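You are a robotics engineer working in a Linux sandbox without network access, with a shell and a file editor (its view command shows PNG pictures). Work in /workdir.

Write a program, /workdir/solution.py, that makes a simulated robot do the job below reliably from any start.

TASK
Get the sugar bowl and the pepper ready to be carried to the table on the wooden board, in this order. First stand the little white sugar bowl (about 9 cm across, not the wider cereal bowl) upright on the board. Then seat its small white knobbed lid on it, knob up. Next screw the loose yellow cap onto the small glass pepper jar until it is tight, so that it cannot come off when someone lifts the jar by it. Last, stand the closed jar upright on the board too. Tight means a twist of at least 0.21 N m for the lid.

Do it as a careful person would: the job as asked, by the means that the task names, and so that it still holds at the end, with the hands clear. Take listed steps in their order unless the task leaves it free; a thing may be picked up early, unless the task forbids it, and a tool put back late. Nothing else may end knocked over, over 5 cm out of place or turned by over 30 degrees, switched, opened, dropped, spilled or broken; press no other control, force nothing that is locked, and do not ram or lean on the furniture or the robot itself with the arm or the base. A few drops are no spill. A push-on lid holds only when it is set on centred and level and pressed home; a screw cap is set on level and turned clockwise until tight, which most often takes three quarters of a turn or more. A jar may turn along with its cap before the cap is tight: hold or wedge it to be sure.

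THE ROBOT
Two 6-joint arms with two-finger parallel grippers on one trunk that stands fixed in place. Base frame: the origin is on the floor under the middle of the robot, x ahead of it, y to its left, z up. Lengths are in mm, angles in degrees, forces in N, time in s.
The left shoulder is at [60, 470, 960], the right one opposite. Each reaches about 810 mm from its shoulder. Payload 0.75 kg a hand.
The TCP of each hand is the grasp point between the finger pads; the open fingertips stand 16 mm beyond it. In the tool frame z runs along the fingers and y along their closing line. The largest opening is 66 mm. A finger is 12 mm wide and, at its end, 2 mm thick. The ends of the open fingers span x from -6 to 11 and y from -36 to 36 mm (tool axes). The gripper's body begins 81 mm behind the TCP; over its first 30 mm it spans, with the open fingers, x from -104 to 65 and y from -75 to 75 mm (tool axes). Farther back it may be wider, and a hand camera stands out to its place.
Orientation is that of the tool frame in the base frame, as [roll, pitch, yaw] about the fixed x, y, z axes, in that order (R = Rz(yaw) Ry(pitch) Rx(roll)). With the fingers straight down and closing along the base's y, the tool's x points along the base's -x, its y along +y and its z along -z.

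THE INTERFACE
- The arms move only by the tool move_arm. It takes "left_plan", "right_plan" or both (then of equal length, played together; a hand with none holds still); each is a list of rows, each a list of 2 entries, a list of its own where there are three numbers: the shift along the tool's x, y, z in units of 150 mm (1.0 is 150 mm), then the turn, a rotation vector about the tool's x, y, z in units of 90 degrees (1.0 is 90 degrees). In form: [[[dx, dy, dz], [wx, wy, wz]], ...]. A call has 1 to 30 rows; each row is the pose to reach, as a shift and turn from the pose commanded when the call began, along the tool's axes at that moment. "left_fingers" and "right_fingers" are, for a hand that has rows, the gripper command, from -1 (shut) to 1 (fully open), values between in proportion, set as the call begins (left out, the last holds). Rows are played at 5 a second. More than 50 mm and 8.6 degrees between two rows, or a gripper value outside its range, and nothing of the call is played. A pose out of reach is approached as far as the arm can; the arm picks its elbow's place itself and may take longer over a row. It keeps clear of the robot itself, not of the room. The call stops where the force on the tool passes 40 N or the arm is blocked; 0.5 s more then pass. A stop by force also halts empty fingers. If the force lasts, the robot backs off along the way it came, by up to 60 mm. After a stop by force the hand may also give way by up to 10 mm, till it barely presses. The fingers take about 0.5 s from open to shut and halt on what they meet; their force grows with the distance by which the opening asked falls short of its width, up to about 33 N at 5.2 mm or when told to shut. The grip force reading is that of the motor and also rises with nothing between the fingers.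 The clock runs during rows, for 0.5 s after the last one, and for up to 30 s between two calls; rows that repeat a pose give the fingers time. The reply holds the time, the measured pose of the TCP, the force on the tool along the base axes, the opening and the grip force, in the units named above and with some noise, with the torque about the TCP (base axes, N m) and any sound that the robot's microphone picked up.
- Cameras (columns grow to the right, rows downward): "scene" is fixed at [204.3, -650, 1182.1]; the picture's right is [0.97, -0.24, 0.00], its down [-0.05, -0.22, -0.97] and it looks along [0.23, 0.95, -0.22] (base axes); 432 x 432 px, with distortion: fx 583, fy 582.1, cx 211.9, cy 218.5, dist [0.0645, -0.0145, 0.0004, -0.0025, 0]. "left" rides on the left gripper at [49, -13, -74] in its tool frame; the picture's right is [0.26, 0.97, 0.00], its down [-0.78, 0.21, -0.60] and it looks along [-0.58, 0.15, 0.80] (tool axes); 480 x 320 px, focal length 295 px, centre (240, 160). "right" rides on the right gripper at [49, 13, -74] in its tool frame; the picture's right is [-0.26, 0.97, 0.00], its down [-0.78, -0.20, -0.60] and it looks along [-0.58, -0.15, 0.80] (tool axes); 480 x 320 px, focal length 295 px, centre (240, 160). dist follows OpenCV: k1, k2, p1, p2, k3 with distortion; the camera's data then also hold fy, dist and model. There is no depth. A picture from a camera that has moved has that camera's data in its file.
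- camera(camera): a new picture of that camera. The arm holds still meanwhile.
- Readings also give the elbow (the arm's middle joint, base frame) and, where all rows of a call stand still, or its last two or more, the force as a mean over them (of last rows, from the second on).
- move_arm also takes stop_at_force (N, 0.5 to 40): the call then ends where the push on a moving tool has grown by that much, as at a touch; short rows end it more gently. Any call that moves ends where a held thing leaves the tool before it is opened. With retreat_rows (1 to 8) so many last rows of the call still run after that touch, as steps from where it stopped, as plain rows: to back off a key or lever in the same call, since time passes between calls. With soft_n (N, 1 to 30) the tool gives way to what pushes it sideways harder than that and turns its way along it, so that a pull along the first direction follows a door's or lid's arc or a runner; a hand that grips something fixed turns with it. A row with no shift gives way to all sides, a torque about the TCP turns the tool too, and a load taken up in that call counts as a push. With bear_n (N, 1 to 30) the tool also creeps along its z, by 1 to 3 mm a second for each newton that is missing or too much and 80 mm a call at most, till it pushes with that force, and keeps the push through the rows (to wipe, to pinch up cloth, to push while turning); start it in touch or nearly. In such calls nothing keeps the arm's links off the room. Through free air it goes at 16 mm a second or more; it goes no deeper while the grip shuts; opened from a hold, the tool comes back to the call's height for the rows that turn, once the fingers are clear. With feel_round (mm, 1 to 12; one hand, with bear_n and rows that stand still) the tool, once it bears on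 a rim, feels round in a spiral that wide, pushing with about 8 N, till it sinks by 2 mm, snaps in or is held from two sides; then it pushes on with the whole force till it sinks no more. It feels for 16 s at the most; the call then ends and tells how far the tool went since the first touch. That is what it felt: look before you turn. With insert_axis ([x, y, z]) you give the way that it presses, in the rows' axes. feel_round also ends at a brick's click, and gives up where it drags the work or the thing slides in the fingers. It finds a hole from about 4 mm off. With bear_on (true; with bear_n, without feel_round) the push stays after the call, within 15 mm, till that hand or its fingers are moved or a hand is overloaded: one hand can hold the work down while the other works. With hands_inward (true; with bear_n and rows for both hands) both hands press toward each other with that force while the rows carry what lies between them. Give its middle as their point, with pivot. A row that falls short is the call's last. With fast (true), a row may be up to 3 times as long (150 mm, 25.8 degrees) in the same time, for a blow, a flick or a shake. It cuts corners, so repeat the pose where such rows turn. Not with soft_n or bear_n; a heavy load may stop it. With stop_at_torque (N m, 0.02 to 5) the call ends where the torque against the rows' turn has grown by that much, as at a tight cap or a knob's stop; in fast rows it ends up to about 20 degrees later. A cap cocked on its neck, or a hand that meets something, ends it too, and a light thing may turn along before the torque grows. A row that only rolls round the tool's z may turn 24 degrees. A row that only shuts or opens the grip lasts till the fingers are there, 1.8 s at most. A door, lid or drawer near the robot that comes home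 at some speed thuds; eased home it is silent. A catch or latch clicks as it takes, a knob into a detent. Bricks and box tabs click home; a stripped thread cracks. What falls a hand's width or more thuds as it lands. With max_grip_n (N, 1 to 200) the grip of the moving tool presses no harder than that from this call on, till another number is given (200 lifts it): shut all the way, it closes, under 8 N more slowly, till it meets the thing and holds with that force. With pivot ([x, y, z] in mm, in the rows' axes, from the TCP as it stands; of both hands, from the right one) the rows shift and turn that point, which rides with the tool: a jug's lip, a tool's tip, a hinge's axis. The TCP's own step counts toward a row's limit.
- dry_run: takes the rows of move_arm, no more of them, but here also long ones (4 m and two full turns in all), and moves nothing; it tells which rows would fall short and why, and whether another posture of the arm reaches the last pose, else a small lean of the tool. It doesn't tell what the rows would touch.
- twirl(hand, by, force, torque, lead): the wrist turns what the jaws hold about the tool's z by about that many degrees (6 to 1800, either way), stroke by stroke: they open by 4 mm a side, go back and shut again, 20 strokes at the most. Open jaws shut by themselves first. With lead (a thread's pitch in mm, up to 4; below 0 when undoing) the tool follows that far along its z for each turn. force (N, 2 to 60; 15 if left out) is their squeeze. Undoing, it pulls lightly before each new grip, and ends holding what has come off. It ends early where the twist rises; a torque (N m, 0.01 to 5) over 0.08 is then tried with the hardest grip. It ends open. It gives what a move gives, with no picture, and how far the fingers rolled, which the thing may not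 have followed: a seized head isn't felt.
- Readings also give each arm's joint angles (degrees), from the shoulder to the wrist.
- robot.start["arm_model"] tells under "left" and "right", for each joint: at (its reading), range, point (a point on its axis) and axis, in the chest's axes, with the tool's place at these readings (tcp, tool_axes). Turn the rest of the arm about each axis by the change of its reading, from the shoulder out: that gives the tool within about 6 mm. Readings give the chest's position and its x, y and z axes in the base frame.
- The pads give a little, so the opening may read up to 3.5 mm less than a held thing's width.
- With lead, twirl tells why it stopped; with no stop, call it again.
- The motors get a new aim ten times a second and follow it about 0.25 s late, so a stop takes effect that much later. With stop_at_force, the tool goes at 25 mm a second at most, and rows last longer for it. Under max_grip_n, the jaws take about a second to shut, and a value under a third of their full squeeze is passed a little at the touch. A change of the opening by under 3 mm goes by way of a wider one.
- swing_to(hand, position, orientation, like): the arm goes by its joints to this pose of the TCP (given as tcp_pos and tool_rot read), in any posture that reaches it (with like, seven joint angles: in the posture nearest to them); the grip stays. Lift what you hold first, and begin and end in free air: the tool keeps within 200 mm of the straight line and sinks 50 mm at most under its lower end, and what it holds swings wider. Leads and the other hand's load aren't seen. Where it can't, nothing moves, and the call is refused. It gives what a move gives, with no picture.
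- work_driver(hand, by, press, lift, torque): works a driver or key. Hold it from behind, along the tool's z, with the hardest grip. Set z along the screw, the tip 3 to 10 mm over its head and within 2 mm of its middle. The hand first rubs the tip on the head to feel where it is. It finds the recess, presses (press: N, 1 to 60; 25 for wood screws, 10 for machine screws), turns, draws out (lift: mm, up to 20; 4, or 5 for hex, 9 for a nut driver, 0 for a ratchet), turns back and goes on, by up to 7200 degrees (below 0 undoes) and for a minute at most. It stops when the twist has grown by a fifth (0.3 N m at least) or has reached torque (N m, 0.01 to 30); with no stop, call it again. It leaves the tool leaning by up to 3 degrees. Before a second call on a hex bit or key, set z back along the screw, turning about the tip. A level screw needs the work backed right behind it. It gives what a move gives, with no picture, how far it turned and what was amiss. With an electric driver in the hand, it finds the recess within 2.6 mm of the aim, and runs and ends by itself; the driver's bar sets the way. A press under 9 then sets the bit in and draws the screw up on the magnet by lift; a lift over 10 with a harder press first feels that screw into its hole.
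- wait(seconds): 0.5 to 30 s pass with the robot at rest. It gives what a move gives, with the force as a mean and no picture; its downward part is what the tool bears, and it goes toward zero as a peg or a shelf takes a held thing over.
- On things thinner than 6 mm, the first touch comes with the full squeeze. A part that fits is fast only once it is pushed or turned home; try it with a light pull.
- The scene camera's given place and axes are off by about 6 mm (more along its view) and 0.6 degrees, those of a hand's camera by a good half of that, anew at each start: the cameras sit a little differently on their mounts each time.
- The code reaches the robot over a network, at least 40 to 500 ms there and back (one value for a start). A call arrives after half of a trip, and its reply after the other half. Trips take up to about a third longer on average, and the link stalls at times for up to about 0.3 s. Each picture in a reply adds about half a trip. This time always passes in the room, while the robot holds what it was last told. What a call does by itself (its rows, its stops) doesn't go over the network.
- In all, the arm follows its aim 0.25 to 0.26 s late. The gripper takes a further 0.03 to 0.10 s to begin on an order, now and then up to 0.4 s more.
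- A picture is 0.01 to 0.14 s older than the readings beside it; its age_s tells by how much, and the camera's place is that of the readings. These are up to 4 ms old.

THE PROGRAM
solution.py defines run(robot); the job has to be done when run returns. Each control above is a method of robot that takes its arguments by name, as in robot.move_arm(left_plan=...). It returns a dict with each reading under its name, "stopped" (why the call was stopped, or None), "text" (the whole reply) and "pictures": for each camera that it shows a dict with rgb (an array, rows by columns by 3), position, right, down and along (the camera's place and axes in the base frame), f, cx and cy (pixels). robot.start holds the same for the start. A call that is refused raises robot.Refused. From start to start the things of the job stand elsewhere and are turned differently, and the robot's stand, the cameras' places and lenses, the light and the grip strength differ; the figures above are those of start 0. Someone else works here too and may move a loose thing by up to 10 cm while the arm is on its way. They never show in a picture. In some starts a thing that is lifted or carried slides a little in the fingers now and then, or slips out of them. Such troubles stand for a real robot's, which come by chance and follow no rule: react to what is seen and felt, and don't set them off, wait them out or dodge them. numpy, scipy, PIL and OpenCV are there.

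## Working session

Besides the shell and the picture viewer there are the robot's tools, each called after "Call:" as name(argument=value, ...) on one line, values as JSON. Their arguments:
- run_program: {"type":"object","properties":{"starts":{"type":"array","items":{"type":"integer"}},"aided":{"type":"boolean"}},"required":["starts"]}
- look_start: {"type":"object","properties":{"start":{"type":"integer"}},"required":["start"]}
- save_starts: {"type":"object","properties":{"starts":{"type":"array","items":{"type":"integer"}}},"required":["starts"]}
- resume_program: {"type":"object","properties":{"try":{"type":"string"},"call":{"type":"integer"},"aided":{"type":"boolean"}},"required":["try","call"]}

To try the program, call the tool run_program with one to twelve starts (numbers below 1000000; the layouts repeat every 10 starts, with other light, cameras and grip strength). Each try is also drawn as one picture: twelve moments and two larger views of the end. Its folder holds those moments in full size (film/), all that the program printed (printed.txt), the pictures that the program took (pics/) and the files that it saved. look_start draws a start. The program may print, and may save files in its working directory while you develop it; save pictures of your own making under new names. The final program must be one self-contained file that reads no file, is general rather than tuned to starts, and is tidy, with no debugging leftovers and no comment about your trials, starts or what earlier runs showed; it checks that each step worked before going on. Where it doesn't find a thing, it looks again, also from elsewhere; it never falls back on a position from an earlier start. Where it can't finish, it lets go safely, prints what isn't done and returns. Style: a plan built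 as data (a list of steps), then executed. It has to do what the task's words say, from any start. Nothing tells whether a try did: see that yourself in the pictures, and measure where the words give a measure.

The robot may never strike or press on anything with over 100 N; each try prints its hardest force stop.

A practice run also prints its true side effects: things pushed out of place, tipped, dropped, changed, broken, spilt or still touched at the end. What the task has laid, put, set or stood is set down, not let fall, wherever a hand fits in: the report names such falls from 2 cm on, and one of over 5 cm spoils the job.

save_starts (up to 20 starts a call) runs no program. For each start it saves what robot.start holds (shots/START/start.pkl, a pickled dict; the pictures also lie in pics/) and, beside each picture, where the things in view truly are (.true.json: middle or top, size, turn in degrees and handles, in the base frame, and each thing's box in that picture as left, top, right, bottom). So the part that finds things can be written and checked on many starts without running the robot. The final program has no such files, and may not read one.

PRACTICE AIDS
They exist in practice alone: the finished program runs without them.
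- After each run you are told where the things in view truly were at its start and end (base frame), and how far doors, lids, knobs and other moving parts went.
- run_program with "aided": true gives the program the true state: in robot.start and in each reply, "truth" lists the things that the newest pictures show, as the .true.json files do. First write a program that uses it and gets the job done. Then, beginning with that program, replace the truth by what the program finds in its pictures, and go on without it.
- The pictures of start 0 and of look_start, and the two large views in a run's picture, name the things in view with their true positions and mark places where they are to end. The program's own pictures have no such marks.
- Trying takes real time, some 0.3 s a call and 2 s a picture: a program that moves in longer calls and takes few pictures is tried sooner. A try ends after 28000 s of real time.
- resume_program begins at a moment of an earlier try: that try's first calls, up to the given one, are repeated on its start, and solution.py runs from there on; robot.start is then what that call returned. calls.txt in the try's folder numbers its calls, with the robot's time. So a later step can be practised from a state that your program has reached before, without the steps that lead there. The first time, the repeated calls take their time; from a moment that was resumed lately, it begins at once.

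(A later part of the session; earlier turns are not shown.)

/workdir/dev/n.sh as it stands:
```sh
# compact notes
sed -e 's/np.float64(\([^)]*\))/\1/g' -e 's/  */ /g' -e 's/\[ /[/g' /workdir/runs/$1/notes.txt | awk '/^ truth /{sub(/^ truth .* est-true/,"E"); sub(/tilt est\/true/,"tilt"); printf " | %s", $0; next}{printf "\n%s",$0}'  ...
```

```bash
cd /workdir; ls runs | tail -6; for r in 015_start4 015_start7 015_start8 015_start9; do echo "== $r"; sh dev/n.sh $r 190| grep '^real\|TROUBLE\|call \|stroke\|stopped at\|turned\|back\|neck\|regrip\|refit\|^transfer\|^take.*match 0.[0-3]'; done
```

```text
013_start6
014_start1
015_start4
015_start7
015_start8
015_start9
== 015_start4
transfer left sugar bowl [437.1 49.5 850.8] -> [455. 360. 872.8] [15, 0, -36.3] 0
refit sugar bowl 3 shift [-0.7 1.3 0. ] axis [0. 0. 57.3] match 0.55 | E [-1.9 -0.8 0.5] tilt 0.0 0 true [458.0, 363.0, 904.0] yaw 39.0
transfer left sugar bowl's lid [329.3 38.1 850.8] -> [454.6 360.8 930.8] [10, 0, 0] 0
 call 89 move_arm ['stops so far: 1, the hardest at 40 N', 'stopped in row 1 (left hand): the force on the tool passed its limit at 40 N (the readings are from after the stop); the commanded
 call 90 move_arm ['stops so far: 1, the hardest at 40 N']
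 call 91 move_arm ['stops so far: 1, the hardest at 40 N']
 call 92 move_arm ['stops so far: 1, the hardest at 40 N']
 call 94 move_arm ['stops so far: 1, the hardest at 40 N']
 call 96 move_arm ['stops so far: 1, the hardest at 40 N']
refit sugar bowl 3 shift [0.3 -0.4 0. ] axis [0. 0. 57.3] match 0.34 | E [-2.6 -0.3 0.5] tilt 0.0 0 true [459.0, 362.0, 904.0] yaw 39.0
refit sugar bowl's lid 3 shift [0.5 1. 2.5] axis [1. -0.3 57.3] match 0.72 | E [-1.2 -0.7 2.5] tilt 1.0 0 true [459.0, 363.0, 948.0] yaw 48.0
transfer left pepper jar [343.6 -82.1 850.8] -> [343.6 -82.1 850.8] [85, 0, 0] 0
 call 98 move_arm ['stops so far: 1, the hardest at 40 N']
 call 99 swing_to ['stops so far: 1, the hardest at 40 N']
 call 100 move_arm ['stops so far: 1, the hardest at 40 N']
 call 101 move_arm ['stops so far: 1, the hardest at 40 N']
 call 102 move_arm ['stops so far: 1, the hardest at 40 N']
 call 104 move_arm ['stops so far: 1, the hardest at 40 N']
 call 105 move_arm ['stops so far: 1, the hardest at 40 N']
take pepper jar [85, 0, 0] shift [1.7 -2. 0. ] match 0.29 | E [1.9 -1.8 0. ] tilt 0.0 0 true [345.0, -81.0, 900.0] yaw 143.0
 call 107 move_arm ['stops so far: 1, the hardest at 40 N']
 call 108 move_arm ['stops so far: 1, the hardest at 40 N']
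 call 109 move_arm ['stops so far: 1, the hardest at 40 N']
regrip 41.7 [0.8 -1. -0.1] [-5.1 9.7 8. ]
 call 110 move_arm ['stops so far: 1, the hardest at 40 N']
 call 112 move_arm ['stops so far: 1, the hardest at 40 N']
 call 114 move_arm ['stops so far: 1, the hardest at 40 N']
refit pepper jar 3 shift [0.6 -1.3 0. ] axis [0. 0. 57.3] match 0.43 | E [0.8 0.8 0. ] tilt 0.0 0 true [345.0, -83.0, 900.0] yaw 142.0
 call 116 move_arm ['stops so far: 1, the hardest at 40 N']
 call 117 move_arm ['stops so far: 1, the hardest at 40 N']
 call 118 move_arm ['stops so far: 1, the hardest at 40 N']
 call 120 move_arm ['stops so far: 1, the hardest at 40 N']
 call 121 move_arm ['stops so far: 1, the hardest at 40 N']
 call 122 move_arm ['stops so far: 1, the hardest at 40 N']
 call 123 move_arm ['stops so far: 1, the hardest at 40 N']
 call 125 move_arm ['stops so far: 1, the hardest at 40 N']
 call 126 move_arm ['stops so far: 1, the hardest at 40 N']
 call 127 move_arm ['stops so far: 1, the hardest at 40 N']
 call 128 move_arm ['stops so far: 1, the hardest at 40 N']
 call 130 move_arm ['stops so far: 1, the hardest at 40 N']
 call 131 move_arm ['stops so far: 1, the hardest at 40 N']
 call 133 move_arm ['stops so far: 1, the hardest at 40 N']
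 call 134 move_arm ['stops so far: 1, the hardest at 40 N']
 call 135 move_arm ['stops so far: 1, the hardest at 40 N']
 call 136 move_arm ['stops so far: 1, the hardest at 40 N']
 call 137 move_arm ['stops so far: 1, the hardest at 40 N']
 call 138 move_arm ['stops so far: 1, the hardest at 40 N']
 call 139 move_arm ['stops so far: 1, the hardest at 40 N']
 call 140 move_arm ['stops so far: 1, the hardest at 40 N']
 call 141 move_arm ['stops so far: 1, the hardest at 40 N']
over neck [-0.8 -0.8 104.7] | E [1.9 -0.9 -0.3] tilt 0.1 2 true [343.0, -82.0, 964.0] yaw 147.0
 call 143 move_arm ['stops so far: 1, the hardest at 40 N']
on neck [0.5 1.8 98.8] [3.4 4.7 21.5] | E [1.1 -0.5 -0.2] tilt 1.6 4 true [345.0, -80.0, 958.0] yaw 146.0
 call 145 move_arm ['stops so far: 1, the hardest at 40 N']
 call 146 move_arm ['stops so far: 1, the hardest at 40 N']
 call 147 move_arm ['stops so far: 1, the hardest at 40 N']
 call 149 move_arm ['stops so far: 1, the hardest at 40 N']
 call 150 move_arm ['stops so far: 1, the hardest at 40 N']
 call 151 move_arm ['stops so far: 1, the hardest at 40 N']
 call 152 move_arm ['stops so far: 1, the hardest at 40 N']
 call 153 move_arm ['stops so far: 1, the hardest at 40 N']
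 call 154 move_arm ['stops so far: 1, the hardest at 40 N']
 call 155 move_arm ['stops so far: 1, the hardest at 40 N']
 call 156 move_arm ['stops so far: 1, the hardest at 40 N']
 call 157 move_arm ['stops so far: 1, the hardest at 40 N']
over neck [-1.3 0.3 102.9] | E [1.5 -1.8 -0.1] tilt 0.2 4 true [343.0, -80.0, 962.0] yaw 146.0
 call 159 move_arm ['stops so far: 1, the hardest at 40 N']
on neck [-0.4 1.9 97.8] [3.7 7.7 19. ] | E [1.3 -1.5 -0.2] tilt 1.2 8 true [344.0, -79.0, 957.0] yaw 145.0
 call 161 move_arm ['stops so far: 1, the hardest at 40 N']
 call 162 move_arm ['stops so far: 1, the hardest at 40 N']
 call 164 move_arm ['stops so far: 1, the hardest at 40 N']
 call 165 move_arm ['stops so far: 1, the hardest at 40 N']
 call 166 move_arm ['stops so far: 1, the hardest at 40 N']
over neck [0.5 0.2 104.5] | E [1.3 -1. -0.5] tilt 0.2 7 true [345.0, -81.0, 964.0] yaw 145.0
 call 168 move_arm ['stops so far: 1, the hardest at 40 N']
on neck [1.2 -1.2 89.3] [5.2 3.9 21.3] | E [2. -1.3 -0.7] tilt 0.0 7 true [345.0, -82.0, 949.0] yaw 145.0
 call 170 move_arm ['stops so far: 1, the hardest at 40 N']
stroke 37.4 [1.7 -1.3 110.3]
 call 171 move_arm ['stops so far: 1, the hardest at 40 N']
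 turned 120.04 twist 0.07 [1. -0.4 110.3] | E [-1.2 0.8 -4.5] tilt 0.0 6 true [347.0, -83.0, 949.0] yaw 25.0 | E [-0.2 0.8 0. ] tilt 0.0 1 true [346.0, -83.0, 900.0] yaw 142.0
 call 173 move_arm ['stops so far: 1, the hardest at 40 N']
 call 174 move_arm ['stops so far: 1, the hardest at 40 N']
 back 0.02
 call 175 move_arm ['stops so far: 1, the hardest at 40 N']
 call 176 move_arm ['stops so far: 1, the hardest at 40 N']
 call 177 move_arm ['stops so far: 1, the hardest at 40 N']
 call 178 move_arm ['stops so far: 1, the hardest at 40 N']
 call 179 move_arm ['stops so far: 1, the hardest at 40 N']
stroke 38.0 [-0.6 0.8 109.2]
 call 180 move_arm ['stops so far: 1, the hardest at 40 N']
 turned 119.94 twist 0.05 [1.5 -0.5 110.2] | E [1.8 0.8 -5.5] tilt 0.0 1 true [344.0, -83.0, 950.0] yaw -96.0 | E [0.8 1.8 0. ] tilt 0.0 0 true [345.0, -84.0, 900.0] yaw 142.0
 call 182 move_arm ['stops so far: 1, the hardest at 40 N']
 call 183 move_arm ['stops so far: 1, the hardest at 40 N']
 back 0.04
 call 184 move_arm ['stops so far: 1, the hardest at 40 N']
 call 185 move_arm ['stops so far: 1, the hardest at 40 N']
 call 186 move_arm ['stops so far: 1, the hardest at 40 N']
 call 187 move_arm ['stops so far: 1, the hardest at 40 N']
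 call 188 move_arm ['stops so far: 1, the hardest at 40 N']
stroke 37.7 [0.1 0.7 109.5]
 call 189 move_arm ['stops so far: 1, the hardest at 40 N']
 turned 119.96 twist 0.04 [2.3 -0.5 111.2] | E [0.8 0.8 -5.5] tilt 0.0 1 true [345.0, -83.0, 950.0] yaw 140.0 | E [0.8 1.8 0. ] tilt 0.0 0 true [345.0, -84.0, 900.0] yaw 142.0
 call 191 move_arm ['stops so far: 1, the hardest at 40 N']
 call 192 move_arm ['stops so far: 1, the hardest at 40 N']
 back 0.07
 call 193 move_arm ['stops so far: 1, the hardest at 40 N']
 call 194 move_arm ['stops so far: 1, the hardest at 40 N']
 call 195 move_arm ['stops so far: 1, the hardest at 40 N']
stroke 37.2 [-0.7 0.3 109.3]
 call 196 move_arm ['stops so far: 1, the hardest at 40 N']
 turned 119.45 twist 0.14 [0.8 -2. 108.4] | E [1.8 1.8 -2.5] tilt 0.0 1 true [344.0, -84.0, 947.0] yaw 21.0 | E [1.8 1.8 0. ] tilt 0.0 1 true [344.0, -84.0, 900.0] yaw 141.0
 call 198 move_arm ['stops so far: 1, the hardest at 40 N']
 call 199 move_arm ['stops so far: 1, the hardest at 40 N']
 back 0.04
 call 200 move_arm ['stops so far: 1, the hardest at 40 N']
 call 201 move_arm ['stops so far: 1, the hardest at 40 N']
stroke 38.2 [-0.3 -0.2 107.3]
 call 202 move_arm ['stops so far: 1, the hardest at 40 N']
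 turned 119.87 twist 0.1 [1. -0.7 106.1] | E [0.8 0.8 -0.5] tilt 0.0 1 true [345.0, -83.0, 945.0] yaw -99.0 | E [0.8 1.8 0. ] tilt 0.0 1 true [345.0, -84.0, 900.0] yaw 142.0
 call 204 move_arm ['stops so far: 1, the hardest at 40 N']
 call 205 move_arm ['stops so far: 1, the hardest at 40 N']
 back 0.03
 call 206 move_arm ['stops so far: 1, the hardest at 40 N']
 call 207 move_arm ['stops so far: 1, the hardest at 40 N']
 call 208 move_arm ['stops so far: 1, the hardest at 40 N']
stroke 38.1 [-0.3 -0.4 107.3]
 call 209 move_arm ['stops so far: 1, the hardest at 40 N', 'stopped in row 8 (right hand): the torque grew by the amount asked; the commanded pose is now the measured one']
 stopped at 43.93 0.46
 call 210 move_arm ['stops so far: 1, the hardest at 40 N']
 turned 45.69 twist 0.44 [-0.5 0.6 107. ] | E [1.8 0.8 -0.5] tilt 0.0 0 true [344.0, -83.0, 945.0] yaw -145.0 | E [1.8 0.8 0. ] tilt 0.0 0 true [344.0, -83.0, 900.0] yaw 138.0
 call 212 move_arm ['stops so far: 1, the hardest at 40 N']
 call 213 move_arm ['stops so far: 1, the hardest at 40 N']
 back 0.01
 call 214 move_arm ['stops so far: 1, the hardest at 40 N']
 call 215 move_arm ['stops so far: 1, the hardest at 40 N']
 call 216 move_arm ['stops so far: 1, the hardest at 40 N']
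 call 217 move_arm ['stops so far: 1, the hardest at 40 N']
 call 218 move_arm ['stops so far: 1, the hardest at 40 N']
 call 220 move_arm ['stops so far: 1, the hardest at 40 N']
refit yellow cap 2 shift [-0.4 0.1 -2.1] axis [0. -1.8 57.3] match 0.75 | E [1.4 0.7 -2.6] tilt 1.8 0 true [344.0, -83.0, 945.0] yaw -145.0
 call 222 move_arm ['stops so far: 1, the hardest at 40 N']
transfer left closed pepper jar [343.9 -83.4 850.8] -> [425. 210. 872.8] [85, 0, 0] 0
 call 223 move_arm ['stops so far: 1, the hardest at 40 N']
 call 224 move_arm ['stops so far: 1, the hardest at 40 N']
 call 225 move_arm ['stops so far: 1, the hardest at 40 N']
 call 226 move_arm ['stops so far: 1, the hardest at 40 N']
 call 227 move_arm ['stops so far: 1, the hardest at 40 N']
 call 228 move_arm ['stops so far: 1, the hardest at 40 N']
 call 229 move_arm ['stops so far: 1, the hardest at 40 N']
 call 230 move_arm ['stops so far: 1, the hardest at 40 N']
 call 231 move_arm ['stops so far: 1, the hardest at 40 N']
 call 232 move_arm ['stops so far: 1, the hardest at 40 N']
 call 233 move_arm ['stops so far: 1, the hardest at 40 N']
 call 234 move_arm ['stops so far: 1, the hardest at 40 N']
 call 235 move_arm ['stops so far: 1, the hardest at 40 N']
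 call 236 move_arm ['stops so far: 1, the hardest at 40 N']
 call 237 move_arm ['stops so far: 1, the hardest at 40 N']
 call 238 swing_to ['stops so far: 1, the hardest at 40 N']
 call 239 move_arm ['stops so far: 1, the hardest at 40 N']
 call 241 move_arm ['stops so far: 1, the hardest at 40 N']
 call 243 move_arm ['stops so far: 1, the hardest at 40 N']
refit closed pepper jar 3 shift [-2.5 0. 0. ] axis [0. 0. 57.3] match 0.6 | E [-1.1 -0.3 1.8] tilt 0.0 0 true [426.0, 210.0, 922.0] yaw 165.0
 call 245 move_arm ['stops so far: 1, the hardest at 40 N']
 call 247 move_arm ['stops so far: 1, the hardest at 40 N']
 call 249 move_arm ['stops so far: 1, the hardest at 40 N']
refit sugar bowl 3 shift [0.3 0. 0. ] axis [0. 0. 57.3] match 0.36 | E [-2.4 -0.2 0.5] tilt 0.0 0 true [459.0, 362.0, 904.0] yaw 39.0
refit sugar bowl's lid 3 shift [-0. -0. 0.] axis [0.8 -0.2 57.3] match 0.74 | E [-1.3 -0.7 2.5] tilt 0.9 0 true [459.0, 363.0, 948.0] yaw 48.0
 call 251 move_arm ['stops so far: 1, the hardest at 40 N']
 call 252 move_arm ['stops so far: 1, the hardest at 40 N']
 call 253 move_arm ['stops so far: 1, the hardest at 40 N']
 call 254 move_arm ['stops so far: 1, the hardest at 40 N']
real {'move_arm': 717, 'camera': 59, 'swing_to': 7} total 860.07 cpu 42.93
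== 015_start7
transfer left sugar bowl [480.8 60.2 849.2] -> [455. 360. 871.2] [15, 0, -36.3] 0
refit sugar bowl 3 shift [1.1 0.8 0. ] axis [0. 0. 57.3] match 0.52 | E [-2.4 0.9 0.5] tilt 0.0 0 true [463.0, 357.0, 904.0] yaw 38.0
transfer left sugar bowl's lid [349.7 49.9 849.2] -> [459.8 359.5 929.2] [10, 0, 0] 0
take sugar bowl's lid [10, 0, 0] shift [-1.4 -0.7 0. ] match 0.12 | E [-8.9 61.7 0. ] tilt 0.0 0 true [358.0, -14.0, 868.0] yaw 15.0
TROUBLE the sugar bowl's lid isn't where it was
transfer left sugar bowl's lid [357.4 -13.1 849.2] -> [460.4 358.6 929.2] [10, 0, 0] 0
refit sugar bowl 3 shift [-1.3 0.5 0. ] axis [0. 0. 57.3] match 0.29 | E [-4.1 0.5 0.5] tilt 0.0 0 true [464.0, 357.0, 904.0] yaw 38.0
refit sugar bowl's lid 3 shift [-1.4 -0.3 0.9] axis [0.8 -0.1 57.3] match 0.7 | E [-2.6 -0.2 0.9] tilt 0.8 0 true [464.0, 357.0, 948.0] yaw 59.0
transfer left pepper jar [461.5 -71.3 849.2] -> [365. -90. 849.2] [85, 0, 0] 0
take pepper jar [85, 0, 0] shift [4.1 -3.3 0. ] match 0.39 | E [4.5 -3.3 0. ] tilt 0.0 0 true [462.0, -73.0, 900.0] yaw 21.0
regrip 41.2 [0.6 -0.8 0.1] [-3.9 7.2 7.1]
refit pepper jar 3 shift [-1. -1.6 0. ] axis [0. 0. 57.3] match 0.46 | E [0.4 -0.7 0. ] tilt 0.0 1 true [366.0, -93.0, 900.0] yaw 12.0
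over neck [-0.9 1.3 101.9] | E [1.6 -1.4 0.9] tilt 0.3 3 true [364.0, -91.0, 960.0] yaw 69.0
on neck [0.5 -0.7 91.8] [3.2 4. 13.7] | E [1.8 -3.3 0.8] tilt 0.5 18 true [365.0, -91.0, 950.0] yaw 65.0
stroke 37.6 [0.8 -0.8 110.2]
 turned 119.6 twist 0.12 [-0.6 0.2 109.7] | E [-1.6 0.3 -5.5] tilt 0.0 14 true [368.0, -94.0, 950.0] yaw -54.0 | E [-0.6 -0.7 0. ] tilt 0.0 0 true [367.0, -93.0, 900.0] yaw 12.0
 back 0.02
stroke 37.9 [0. -0.4 108.3]
 turned 119.51 twist 0.1 [-0.5 -1.3 107.8] | E [1.4 0.3 -2.5] tilt 0.0 1 true [365.0, -94.0, 947.0] yaw -173.0 | E [1.4 1.3 -1. ] tilt 0.0 1 true [365.0, -95.0, 901.0] yaw 12.0
 back 0.03
stroke 37.0 [-0.3 0.1 109. ]
 turned 119.57 twist 0.09 [2.2 -0.3 108. ] | E [-0.6 -0.7 -0.5] tilt 0.0 1 true [367.0, -93.0, 945.0] yaw 67.0 | E [-0.6 0.3 0. ] tilt 0.0 1 true [367.0, -94.0, 900.0] yaw 12.0
 back 0.05
stroke 37.9 [0.6 -0.5 109.4]
 call 230 move_arm ['stopped in row 6 (right hand): the torque grew by the amount asked; the commanded pose is now the measured one']
 stopped at 32.24 0.32
 turned 33.36 twist 0.69 [-0.4 -0.2 109.3] | E [1.4 -0.7 -0.5] tilt 0.0 1 true [365.0, -93.0, 945.0] yaw 34.0 | E [1.4 0.3 0. ] tilt 0.0 1 true [365.0, -94.0, 900.0] yaw 10.0
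 back 0.05
refit yellow cap 2 shift [-0.3 -0.2 -1.1] axis [-1.6 -2.3 57.2] match 0.84 | E [0.9 -0.2 -1.6] tilt 2.8 1 true [365.0, -94.0, 945.0] yaw 35.0
transfer left closed pepper jar [365.3 -92.2 849.2] -> [410. 195. 871.2] [85, 0, 0] 0
refit closed pepper jar 3 shift [-2.5 -0.2 0. ] axis [0. 0. 57.3] match 0.49 | E [-0.9 0.2 1.8] tilt 0.0 0 true [410.0, 192.0, 922.0] yaw 34.0
refit sugar bowl 3 shift [0.5 -0.3 0. ] axis [0. 0. 57.3] match 0.34 | E [-3.6 0.1 0.5] tilt 0.0 0 true [464.0, 357.0, 904.0] yaw 38.0
refit sugar bowl's lid 3 shift [0.1 0.1 0.1] axis [0.3 0.1 57.3] match 0.72 | E [-2.6 -0.1 1. ] tilt 0.3 0 true [464.0, 357.0, 948.0] yaw 59.0
real {'move_arm': 785, 'camera': 77, 'swing_to': 7} total 977.17 cpu 75.46
== 015_start8
transfer left sugar bowl [455.1 0.3 850.8] -> [440. 435. 872.8] [25, 0, -36.3] 0
refit sugar bowl 3 shift [1.7 -0.4 0. ] axis [0. 0. 57.3] match 0.6 | E [-4.6 -3.4 0.5] tilt 0.0 0 true [446.0, 434.0, 904.0] yaw 21.0
transfer left sugar bowl's lid [334.1 -9.7 850.8] -> [444.3 433.8 930.8] [10, 0, 0] 0
refit sugar bowl 3 shift [-0.4 -0.1 0. ] axis [0. 0. 57.3] match 0.36 | E [-5. -2.6 0.5] tilt 0.0 0 true [446.0, 433.0, 904.0] yaw 21.0
refit sugar bowl's lid 3 shift [-0.1 0.1 1.7] axis [1.2 -0.2 57.3] match 0.67 | E [-4.3 -3.1 1.7] tilt 1.2 0 true [447.0, 433.0, 948.0] yaw 61.0
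transfer left pepper jar [465.6 -113.6 850.8] -> [380. -120. 850.8] [85, 0, 0] 0
take pepper jar [85, 0, 0] shift [6.9 -7.5 0. ] match 0.33 | E [6.7 -6.4 0. ] tilt 0.0 0 true [463.0, -118.0, 900.0] yaw 137.0
take pepper jar [85, 0, 0] shift [5.5 -6.8 0. ] match 0.3 | E [5.2 -5.7 0. ] tilt 0.0 0 true [463.0, -118.0, 900.0] yaw 137.0
regrip 41.1 [0.3 -0.9 0.1] [-3.4 8.2 7. ]
refit pepper jar 3 shift [0.2 1.7 0. ] axis [0. 0. 57.3] match 0.42 | E [0.8 1.8 0. ] tilt 0.0 1 true [377.0, -125.0, 900.0] yaw 133.0
over neck [-0.5 -0.5 103.6] | E [0.4 0.3 -2.4] tilt 0.2 1 true [377.0, -124.0, 965.0] yaw 70.0
on neck [1.3 0.8 98.1] [4.6 6.8 23.7] | E [1. 0.4 -1.9] tilt 1.3 2 true [378.0, -123.0, 959.0] yaw 70.0
over neck [-0.8 0.8 102.5] | E [1.1 -0.4 -2.5] tilt 0.1 2 true [376.0, -122.0, 964.0] yaw 70.0
on neck [0.3 -0.8 89.4] [1.2 1.3 6.8] | E [1.1 -0.1 -2.6] tilt 0.4 2 true [377.0, -124.0, 951.0] yaw 70.0
stroke 37.8 [0.2 -2.4 111.2]
 turned 119.63 twist 0.07 [-2.9 -1. 107.4] | E [0.8 1.8 -1.5] tilt 0.0 1 true [377.0, -125.0, 946.0] yaw -49.0 | E [0.8 1.8 0. ] tilt 0.0 1 true [377.0, -125.0, 900.0] yaw 133.0
 back 0.02
stroke 38.0 [0.3 -0.3 107.9]
 turned 119.73 twist 0.09 [0.8 -0.8 106.7] | E [0.8 1.8 -0.5] tilt 0.0 0 true [377.0, -125.0, 945.0] yaw -169.0 | E [0.8 1.8 0. ] tilt 0.0 0 true [377.0, -125.0, 900.0] yaw 133.0
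 back 0.01
stroke 37.9 [-0.9 -0. 109. ]
 call 188 move_arm ['stopped in row 6 (right hand): the torque grew by the amount asked; the commanded pose is now the measured one']
 stopped at 32.55 0.45
 turned 34.26 twist 0.42 [-1. -0.7 108.5] | E [1.8 2.8 -0.5] tilt 0.0 0 true [376.0, -126.0, 945.0] yaw 157.0 | E [1.8 2.8 0. ] tilt 0.0 0 true [376.0, -126.0, 900.0] yaw 132.0
 back 0.09
stroke 37.7 [-0.2 0.9 108.8]
 call 197 move_arm ['stopped in row 3 (right hand): the torque grew by the amount asked; the commanded pose is now the measured one']
 stopped at 4.64 0.44
 turned 6.19 twist 0.47 [-1.5 2.3 108.8] | E [1.8 -0.2 -0.5] tilt 0.0 0 true [376.0, -123.0, 945.0] yaw 151.0 | E [1.8 -0.2 0. ] tilt 0.0 0 true [376.0, -123.0, 900.0] yaw 127.0
 back 0.06
refit yellow cap 2 shift [-1.1 0.9 -2.6] axis [0.1 -1.3 57.3] match 0.84 | E [0.7 0.4 -3.1] tilt 1.3 0 true [376.0, -123.0, 945.0] yaw 151.0
transfer left closed pepper jar [379.6 -119.1 850.8] -> [395. 270. 872.8] [85, 0, 0] 0
refit closed pepper jar 3 shift [-1.9 0.2 0. ] axis [0. 0. 57.3] match 0.52 | E [-3.4 -3.1 1.8] tilt 0.0 0 true [395.0, 269.0, 922.0] yaw 157.0
refit sugar bowl 3 shift [-0.2 -0.4 0. ] axis [0. 0. 57.3] match 0.37 | E [-5.2 -2.9 0.5] tilt 0.0 0 true [446.0, 433.0, 904.0] yaw 21.0
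refit sugar bowl's lid 3 shift [-0.3 -0.2 0.5] axis [1.8 -0.3 57.3] match 0.7 | E [-4.5 -3.3 2.2] tilt 1.8 0 true [447.0, 433.0, 948.0] yaw 61.0
real {'move_arm': 680, 'camera': 62, 'swing_to': 6} total 823.19 cpu 42.66
== 015_start9
transfer left sugar bowl [474.3 -115.6 849.7] -> [470. 315. 871.7] [52, 0, -36.3] 0
take sugar bowl [52, 0, -36.3] shift [-2.1 1.5 0. ] match 0.28 | E [-1.4 0.5 0.5] tilt 0.0 0 true [477.0, -110.0, 882.0] yaw 88.0
take sugar bowl [52, 0, -36.3] shift [-1.4 1. 0. ] match 0.24 | E [-0.8 0.1 0.5] tilt 0.0 0 true [477.0, -110.0, 882.0] yaw 88.0
TROUBLE the sugar bowl isn't where it was
transfer left sugar bowl [473.8 -115.6 849.7] -> [470. 315. 871.7] [52, 0, -36.3] 0
take sugar bowl [52, 0, -36.3] shift [4.6 -1.1 0. ] match 0.34 | E [4.7 -2.1 0.5] tilt 0.0 0 true [477.0, -110.0, 882.0] yaw 88.0
take sugar bowl [52, 0, -36.3] shift [-1.3 1.4 0. ] match 0.21 | E [-1.1 0.5 0.5] tilt 0.0 0 true [477.0, -110.0, 882.0] yaw 88.0
TROUBLE the sugar bowl isn't where it was
transfer left sugar bowl [474.1 -115.3 849.7] -> [470. 315. 871.7] [52, 0, -36.3] 0
take sugar bowl [52, 0, -36.3] shift [3.9 -1.4 0. ] match 0.3 | E [4.3 -2.1 0.5] tilt 0.0 0 true [477.0, -110.0, 882.0] yaw 88.0
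take sugar bowl [52, 0, -36.3] shift [-1.2 0.8 0. ] match 0.28 | E [-0.8 0.1 0.5] tilt 0.0 0 true [477.0, -110.0, 882.0] yaw 88.0
refit sugar bowl 3 shift [-3.6 -10. 0. ] axis [0. 0. 57.3] match 0.55 | E [4. -0.6 0.5] tilt 0.0 0 true [468.0, 309.0, 904.0] yaw 96.0
transfer left sugar bowl's lid [359.4 -41.9 849.7] -> [468.6 303.7 929.7] [20, 0, 0] 0
 call 189 move_arm ["left hand out of reach, approached as far as the arm can: row 1 (row 1: the arm can't take that pose from this posture; short by 0.0 mm and 3.0 degrees)"]
refit sugar bowl 3 shift [-0.4 0.2 0. ] axis [0. 0. 57.3] match 0.31 | E [3.6 -0.5 0.5] tilt 0.0 0 true [468.0, 309.0, 904.0] yaw 96.0
refit sugar bowl's lid 3 shift [0.1 0.1 1.6] axis [0.7 -0.2 57.3] match 0.68 | E [4.4 0.2 1.6] tilt 0.7 0 true [469.0, 308.0, 948.0] yaw -150.0
transfer left pepper jar [363. -182.1 849.7] -> [365. -135. 849.7] [85, 0, 0] 0
take pepper jar [85, 0, 0] shift [2.6 -4.1 0. ] match 0.29 | E [1.9 -3.5 0. ] tilt 0.0 0 true [367.0, -178.0, 900.0] yaw -32.0
regrip 42.1 [0.5 -1.3 0. ] [-6.3 13.8 8. ]
refit pepper jar 3 shift [1.2 -2. 0. ] axis [0. 0. 57.3] match 0.43 | E [0.1 0.1 0. ] tilt 0.0 0 true [370.0, -133.0, 900.0] yaw -30.0
over neck [-0.5 -0.5 103.5] | E [-0.3 -0.3 -0.5] tilt 0.3 1 true [370.0, -133.0, 963.0] yaw 71.0
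on neck [1.2 2.7 96.5] [6.6 8.7 21.5] | E [0.3 -0.3 -1.5] tilt 1.0 8 true [371.0, -130.0, 957.0] yaw 70.0
over neck [1. -0.7 104.3] | E [0.1 -0.6 -1.7] tilt 0.2 12 true [371.0, -133.0, 965.0] yaw 69.0
on neck [1.1 0.2 87.3] [7. 7.2 13.3] | E [0.2 0.3 -1.7] tilt 0.4 4 true [371.0, -133.0, 948.0] yaw 71.0
stroke 38.3 [0.4 0.8 108.3]
 turned 120.01 twist 0.07 [1.2 -1. 106.1] | E [-0.9 1.1 -1.5] tilt 0.0 0 true [371.0, -134.0, 946.0] yaw -49.0 | E [-0.9 0.1 0. ] tilt 0.0 0 true [371.0, -133.0, 900.0] yaw -30.0
 back -0.0
stroke 38.0 [-0.3 -0.3 109.9]
 turned 119.47 twist 0.08 [0.3 -1.1 110.3] | E [0.1 1.1 -2.5] tilt 0.0 1 true [370.0, -134.0, 947.0] yaw -168.0 | E [0.1 1.1 -2. ] tilt 0.0 1 true [370.0, -134.0, 902.0] yaw -30.0
 back 0.0
stroke 38.0 [-0.2 -0.6 108.7]
 call 280 move_arm ['stopped in row 6 (right hand): the torque grew by the amount asked; the commanded pose is now the measured one']
 stopped at 35.33 0.24
 turned 36.33 twist 0.79 [-0.6 -0.4 108.8] | E [0.1 1.1 -1.5] tilt 0.0 1 true [370.0, -134.0, 946.0] yaw 155.0 | E [0.1 0.1 -1. ] tilt 0.0 1 true [370.0, -133.0, 901.0] yaw -31.0
 back 0.06
refit yellow cap 2 shift [-1.3 0.3 0.2] axis [0.7 -2.6 57.2] match 0.78 | E [-0. -0. -0.3] tilt 2.7 1 true [369.0, -133.0, 945.0] yaw 153.0
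transfer left closed pepper jar [365.5 -137.2 849.7] -> [425. 150. 871.7] [85, 0, 0] 0
refit closed pepper jar 3 shift [-3.7 2.8 0. ] axis [0. 0. 57.3] match 0.63 | E [2.4 0.3 1.8] tilt 0.0 0 true [422.0, 156.0, 922.0] yaw -11.0
refit sugar bowl 3 shift [-0.1 -0. 0. ] axis [0. 0. 57.3] match 0.35 | E [3.5 -0.5 0.5] tilt 0.0 0 true [468.0, 309.0, 904.0] yaw 96.0
refit sugar bowl's lid 3 shift [0.1 0.1 -0.1] axis [0.6 -0.3 57.3] match 0.73 | E [4.5 0.2 1.5] tilt 0.6 0 true [469.0, 308.0, 948.0] yaw -150.0
real {'move_arm': 868, 'camera': 84, 'swing_to': 6} total 1093.9 cpu 106.22
```

```bash
cd /workdir && wc -l parts/*.py && cat parts/10_head.py parts/20_arm.py
```

```text
   56 parts/10_head.py
  207 parts/20_arm.py
  150 parts/30_views.py
  158 parts/40_things.py
  308 parts/50_handling.py
  319 parts/60_job.py
   47 parts/hook.py
   31 parts/probe1.py
   16 parts/probe2.py
   32 parts/probe3.py
   27 parts/probe4.py
   21 parts/probe5.py
   14 parts/probe6.py
 1386 total
"""Put the sugar bowl, its lid and the closed pepper jar on the wooden board.

The hand cameras are first calibrated on the counter's speckle, which gives the true pose of each hand.
The things are then found by fitting their outlines in several pictures, and PLAN is carried out step by step.
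Lengths are in mm and angles in degrees, in the base frame.
"""
from dataclasses import dataclass, replace
from functools import cached_property
from itertools import islice, product

import cv2
import numpy as np
from scipy.ndimage import gaussian_filter1d
from scipy.optimize import least_squares
from scipy.spatial.transform import Rotation

UP = np.array([0.0, 0.0, 1.0])


class Trouble(Exception):
    """Something didn't go as planned."""


# ---------------------------------------------------------------- geometry

def turn(vector):
    return Rotation.from_rotvec(vector, degrees=True).as_matrix()


def turn_vector(matrix):
    return Rotation.from_matrix(matrix).as_rotvec(degrees=True)


def tool_axes(heading, tilt=0.0, roll=0.0):
    """Fingers down, swung out by `tilt` toward `heading`, then rolled about themselves."""
    return Rotation.from_euler("ZYZ", [heading, 180 - tilt, roll], degrees=True).as_matrix()


def direction(heading):
    return np.array([np.cos(np.radians(heading)), np.sin(np.radians(heading)), 0.0])


def lean(axis):
    """The angle between an axis and the vertical."""
    return np.degrees(np.arccos(np.clip(axis[2], -1, 1)))


def span(a, b):
    """The level distance between two points."""
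    return np.linalg.norm(np.asarray(a)[..., :2] - np.asarray(b)[..., :2], axis=-1)


def at_height(point, z):
    return np.array([point[0], point[1], z], float)


# ---------------------------------------------------------------- arms

JOINTS = [0, 1, 3, 4, 5, 6]
SLACK = np.array([0.1, 0.5, 0.3, 0.08, 0.2, 0.15])     # how far each joint trails its command
LEAST_ELBOW = 48                                       # a straighter arm reads its own friction as a push
FULL_OPENING = 66.0
HAND_LENGTH = 200.0                                    # from the wrist to the TCP


class Arm:
    """One arm: its kinematics, its calibration and its moves, all in true poses."""

    def __init__(self, robot, name):
        self.robot, self.name = robot, name
        start = robot.start
        model, chest = start["arm_model"][name], np.array(start["chest position"])
        axes = np.array(model["axis"])[JOINTS]
        self.axes = axes / np.linalg.norm(axes, axis=1, keepdims=True)
        self.points = np.array(model["point"])[JOINTS] + chest
        self.home = np.array(model["at"])[JOINTS]
        self.limits = np.array(model["range"])[JOINTS]
        self.home_tcp = np.array(model["tcp"]) + chest
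        self.home_axes = Rotation.from_matrix(np.array(model["tool_axes"]).T).as_matrix()
        self.shoulder = self.points[1]
        self.side = np.sign(self.shoulder[1])
        self.errors = np.zeros(12)      # six joint offsets, then the shift and turn of the camera on its mount
        self.trail = np.zeros(6)        # commanded minus measured joint angles
        self.read(start)
        tcp, tool = self.forward(self.joints)[:2]
        picture = start["pictures"][name]
        camera = Rotation.from_matrix(np.array([picture[k] for k in ("right", "down", "along")]).T).as_matrix()
        self.mount = tool.T @ (picture["position"] - tcp), tool.T @ camera

    def forward(self, joints):
        """The TCP, the tool's axes and the Jacobian at these joint angles."""
        rotation, shift, axes, points = np.eye(3), np.zeros(3), [], []
        for step, axis, point in zip(turn(self.axes * (joints - self.home)[:, None]), self.axes, self.points):
            axes.append(rotation @ axis)
            points.append(rotation @ point + shift)
            shift = shift + rotation @ (point - step @ point)
            rotation = rotation @ step
        tcp = rotation @ self.home_tcp + shift
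        jacobian = np.vstack([np.radians(np.cross(axes, tcp - np.array(points))).T, np.transpose(axes)])
        return tcp, rotation @ self.home_axes, jacobian

    def inverse(self, tcp, tool, seed):
        """The joint angles near `seed` for a pose, and what is left of the pose's error."""
        joints = np.array(seed, float)
        for _ in range(40):
            here, axes, jacobian = self.forward(joints)
            miss = np.r_[tcp - here, turn_vector(tool @ axes.T)]
            if np.abs(miss).max() < 0.01:
                break
            step = np.linalg.solve(jacobian.T @ jacobian + 0.003 * np.eye(6), jacobian.T @ miss)
            joints += step * min(1.0, 20 / np.abs(step).max())
        return joints, np.abs(miss).max()

    def posture(self, tcp, tool):
        """Motor angles that put the tool truly at this pose with joints to spare, or None."""
        waist = -self.side * self.heading(tcp)
        for wrist in (70, -40):
            joints, miss = self.inverse(tcp, tool, [waist, 20, 80, 0, wrist, 0])
            joints[5] = (joints[5] + 180) % 360 - 180
            inside = np.all((joints > self.limits[:, 0] + 5) & (joints < self.limits[:, 1] - 5))
            if miss < 0.1 and inside and joints[2] >= LEAST_ELBOW and abs(joints[3]) < 80:
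                return joints - self.errors[:6]
        return None

    def heading(self, point):
        return np.degrees(np.arctan2(point[1] - self.shoulder[1], point[0] - self.shoulder[0]))

    def facing(self, point, tilt=0.0, roll=0.0):
        """Tool axes at `point` that lie in the arm's own plane."""
        return tool_axes(self.heading(point), tilt, roll)

    def read(self, reply):
        tool = Rotation.from_euler("xyz", reply[self.name + "_tool_rot"], degrees=True).as_matrix()
        seed = np.array(reply[self.name + "_joint angles"])[JOINTS]
        self.joints = self.inverse(np.array(reply[self.name + "_tcp_pos"]), tool, seed)[0]
        self.width = reply[self.name + "_width"]
        self.force = np.array(reply[self.name + "_wrist_force"])
        self.twist = reply[self.name + "_ft_torque"] @ tool[:, 2]

    def pose(self, joints=None):
        """The true TCP and tool axes at these motor angles (by default the present ones)."""
        return self.forward((self.joints if joints is None else joints) + self.errors[:6])[:2]

    def camera_pose(self, joints, errors):
        tcp, tool = self.forward(joints + errors[:6])[:2]
        return tcp + tool @ (self.mount[0] + errors[6:9]), tool @ turn(errors[9:]) @ self.mount[1]

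    def call(self, control, **arguments):
        reply = getattr(self.robot, control)(**arguments)
        self.read(reply)
        return reply

    def slack(self, joints):
        """The least and the most by which a command may lead each joint; the shoulder's grows with its lever."""
        tcp, tool = self.forward(joints)[:2]
        least = -SLACK
        least[1] = 0.2 - 0.004 * max(span(tcp - HAND_LENGTH * tool[:, 2], self.shoulder), 200)
        return least, SLACK

    def play(self, path, rest=1, **options):
        """Pass through a list of motor angles, with each joint's slack taken up in the way that it goes."""
        origin, axes = self.forward(self.joints + self.trail)[:2]
        before, trail, rows = self.joints, self.trail, []
        for joints in path:
            least, most = self.slack(joints)
            going = np.abs(joints - before) > 0.05
            trail = np.where(going, np.where(joints > before, most, least), np.clip(trail, least, most))
            before = np.where(going, joints, before)
            tcp, tool = self.forward(before + trail)[:2]
            rows.append([list(axes.T @ (tcp - origin) / 150), list(turn_vector(axes.T @ tool) / 90)])
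        rows += rows[-1:] * min(rest, 30 - len(rows))
        start = self.joints
        reply = self.call("move_arm", **{self.name + "_plan": rows}, **options)
        self.trail = np.clip(before + trail - self.joints, least, most)
        if going[1] and abs(self.joints[1] - start[1]) > 0.1:
            self.trail[1] = trail[1]
        if reply["stopped"]:
            self.trail = np.zeros(6)
        return reply

    def follow(self, path, **options):
        """Play a path of any length; a stop on the way is trouble."""
        for first in range(0, len(path), 28):
            stopped = self.play(path[first:first + 28], **options)["stopped"]
            if stopped:
                raise Trouble(f"the {self.name} hand was {stopped}")

    def line(self, tcp, tool, step):
        """Motor angles along the straight way to a true pose, easing in and out."""
        origin, axes = self.pose()
        swing = turn_vector(tool @ axes.T)
        count = int(np.ceil(1.3 * max(np.linalg.norm(tcp - origin) / step, np.linalg.norm(swing) / 5, 0.1)))
        joints, path = self.joints + self.errors[:6], []
        for share in ease(count):
            joints, miss = self.inverse(origin + share * (tcp - origin), turn(share * swing) @ axes, joints)
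            if miss > 1:
                raise Trouble(f"the way of the {self.name} hand leads out of its reach")
            path.append(joints - self.errors[:6])
        return path

    def through(self, poses, step):
        """Motor angles along a way through some true poses, at an even pace."""
        poses = [self.pose()] + poses
        corners, joints = [], self.joints + self.errors[:6]
        for tcp, tool in poses:
            joints, miss = self.inverse(tcp, tool, joints)
            if miss > 1:
                raise Trouble(f"the way of the {self.name} hand leads out of its reach")
            corners.append(joints - self.errors[:6])
        rows = np.cumsum([0] + [max(np.linalg.norm(b[0] - a[0]) / step, np.linalg.norm(turn_vector(b[1] @ a[1].T)) / 4)
                                for a, b in zip(poses, poses[1:])])
        stations = rows[-1] * ease(int(1.3 * rows[-1]) + 1)
        return list(np.transpose([np.interp(stations, rows, angles) for angles in np.transpose(corners)]))

    def go(self, tcp, tool=None, step=25, within=None):
        """Move straight to a true pose; with `within`, correct until the TCP is that near."""
        tool = self.pose()[1] if tool is None else tool
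        self.follow(self.line(tcp, tool, step))
        for _ in range(8 if within else 0):
            here, axes = self.pose()
            if max(span(here, tcp), abs(here[2] - tcp[2]), np.linalg.norm(turn_vector(tool @ axes.T)) / 2) <= within:
                break
            self.follow(self.line(tcp, tool, step))

    def lift(self, height, step=25):
        self.go(self.pose()[0] + height * UP, step=step, within=2.5)

    def roll(self, angle, **options):
        """Turn the wrist alone; a positive angle is clockwise as the hand sees it."""
        shares = np.linspace(0, 1, int(abs(angle) / 7) + 2)[1:]
        return self.play([self.joints + [0, 0, 0, 0, 0, share * angle] for share in shares], **options)

    def swing(self, tcp, tool):
        """Go by the joints to a true pose, through free air."""
        goal = self.posture(tcp, tool)
        if goal is None:
            raise Trouble(f"the {self.name} hand can't reach {np.round(tcp)}")
        if min(goal[4], self.joints[4]) < 12 and max(goal[4], self.joints[4]) > -12:
            place, axes = self.forward(goal)[:2]        # rows could flip the wrist where it passes straight
            reply = self.call("swing_to", hand=self.name, position=list(place), like=list(np.insert(goal, 2, 0)),
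                              orientation=list(Rotation.from_matrix(axes).as_euler("xyz", degrees=True)))
            self.trail = np.clip(self.trail + goal - self.joints, *self.slack(goal))
            if reply["stopped"]:
                raise Trouble(f"the {self.name} hand was {reply['stopped']}")
            return
        poses = [self.pose(self.joints + share * (goal - self.joints)) for share in np.linspace(0, 1, 6)]
        pace = max(max(np.linalg.norm(b[0] - a[0]) / 30, np.linalg.norm(turn_vector(b[1] @ a[1].T)) / 7)
                   for a, b in zip(poses, poses[1:]))
        self.follow([self.joints + share * (goal - self.joints) for share in ease(int(np.ceil(1.3 * 5 * pace)) + 1)])

    def fingers(self, opening, force=200):
        """Set the opening (0 grips, with at most `force`) and give the opening reached."""
        options = {self.name + "_fingers": 2 * opening / FULL_OPENING - 1, "max_grip_n": force}
        self.call("move_arm", **{self.name + "_plan": [[[0, 0, 0], [0, 0, 0]]] * 5}, **options)
        return self.width


def ease(count):
    """Shares of a way for `count` rows; no row goes over 1.3 times as far as the mean one."""
    share = np.arange(1, count + 1) / count
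    return share - 0.29 * np.sin(2 * np.pi * share) / (2 * np.pi)
```

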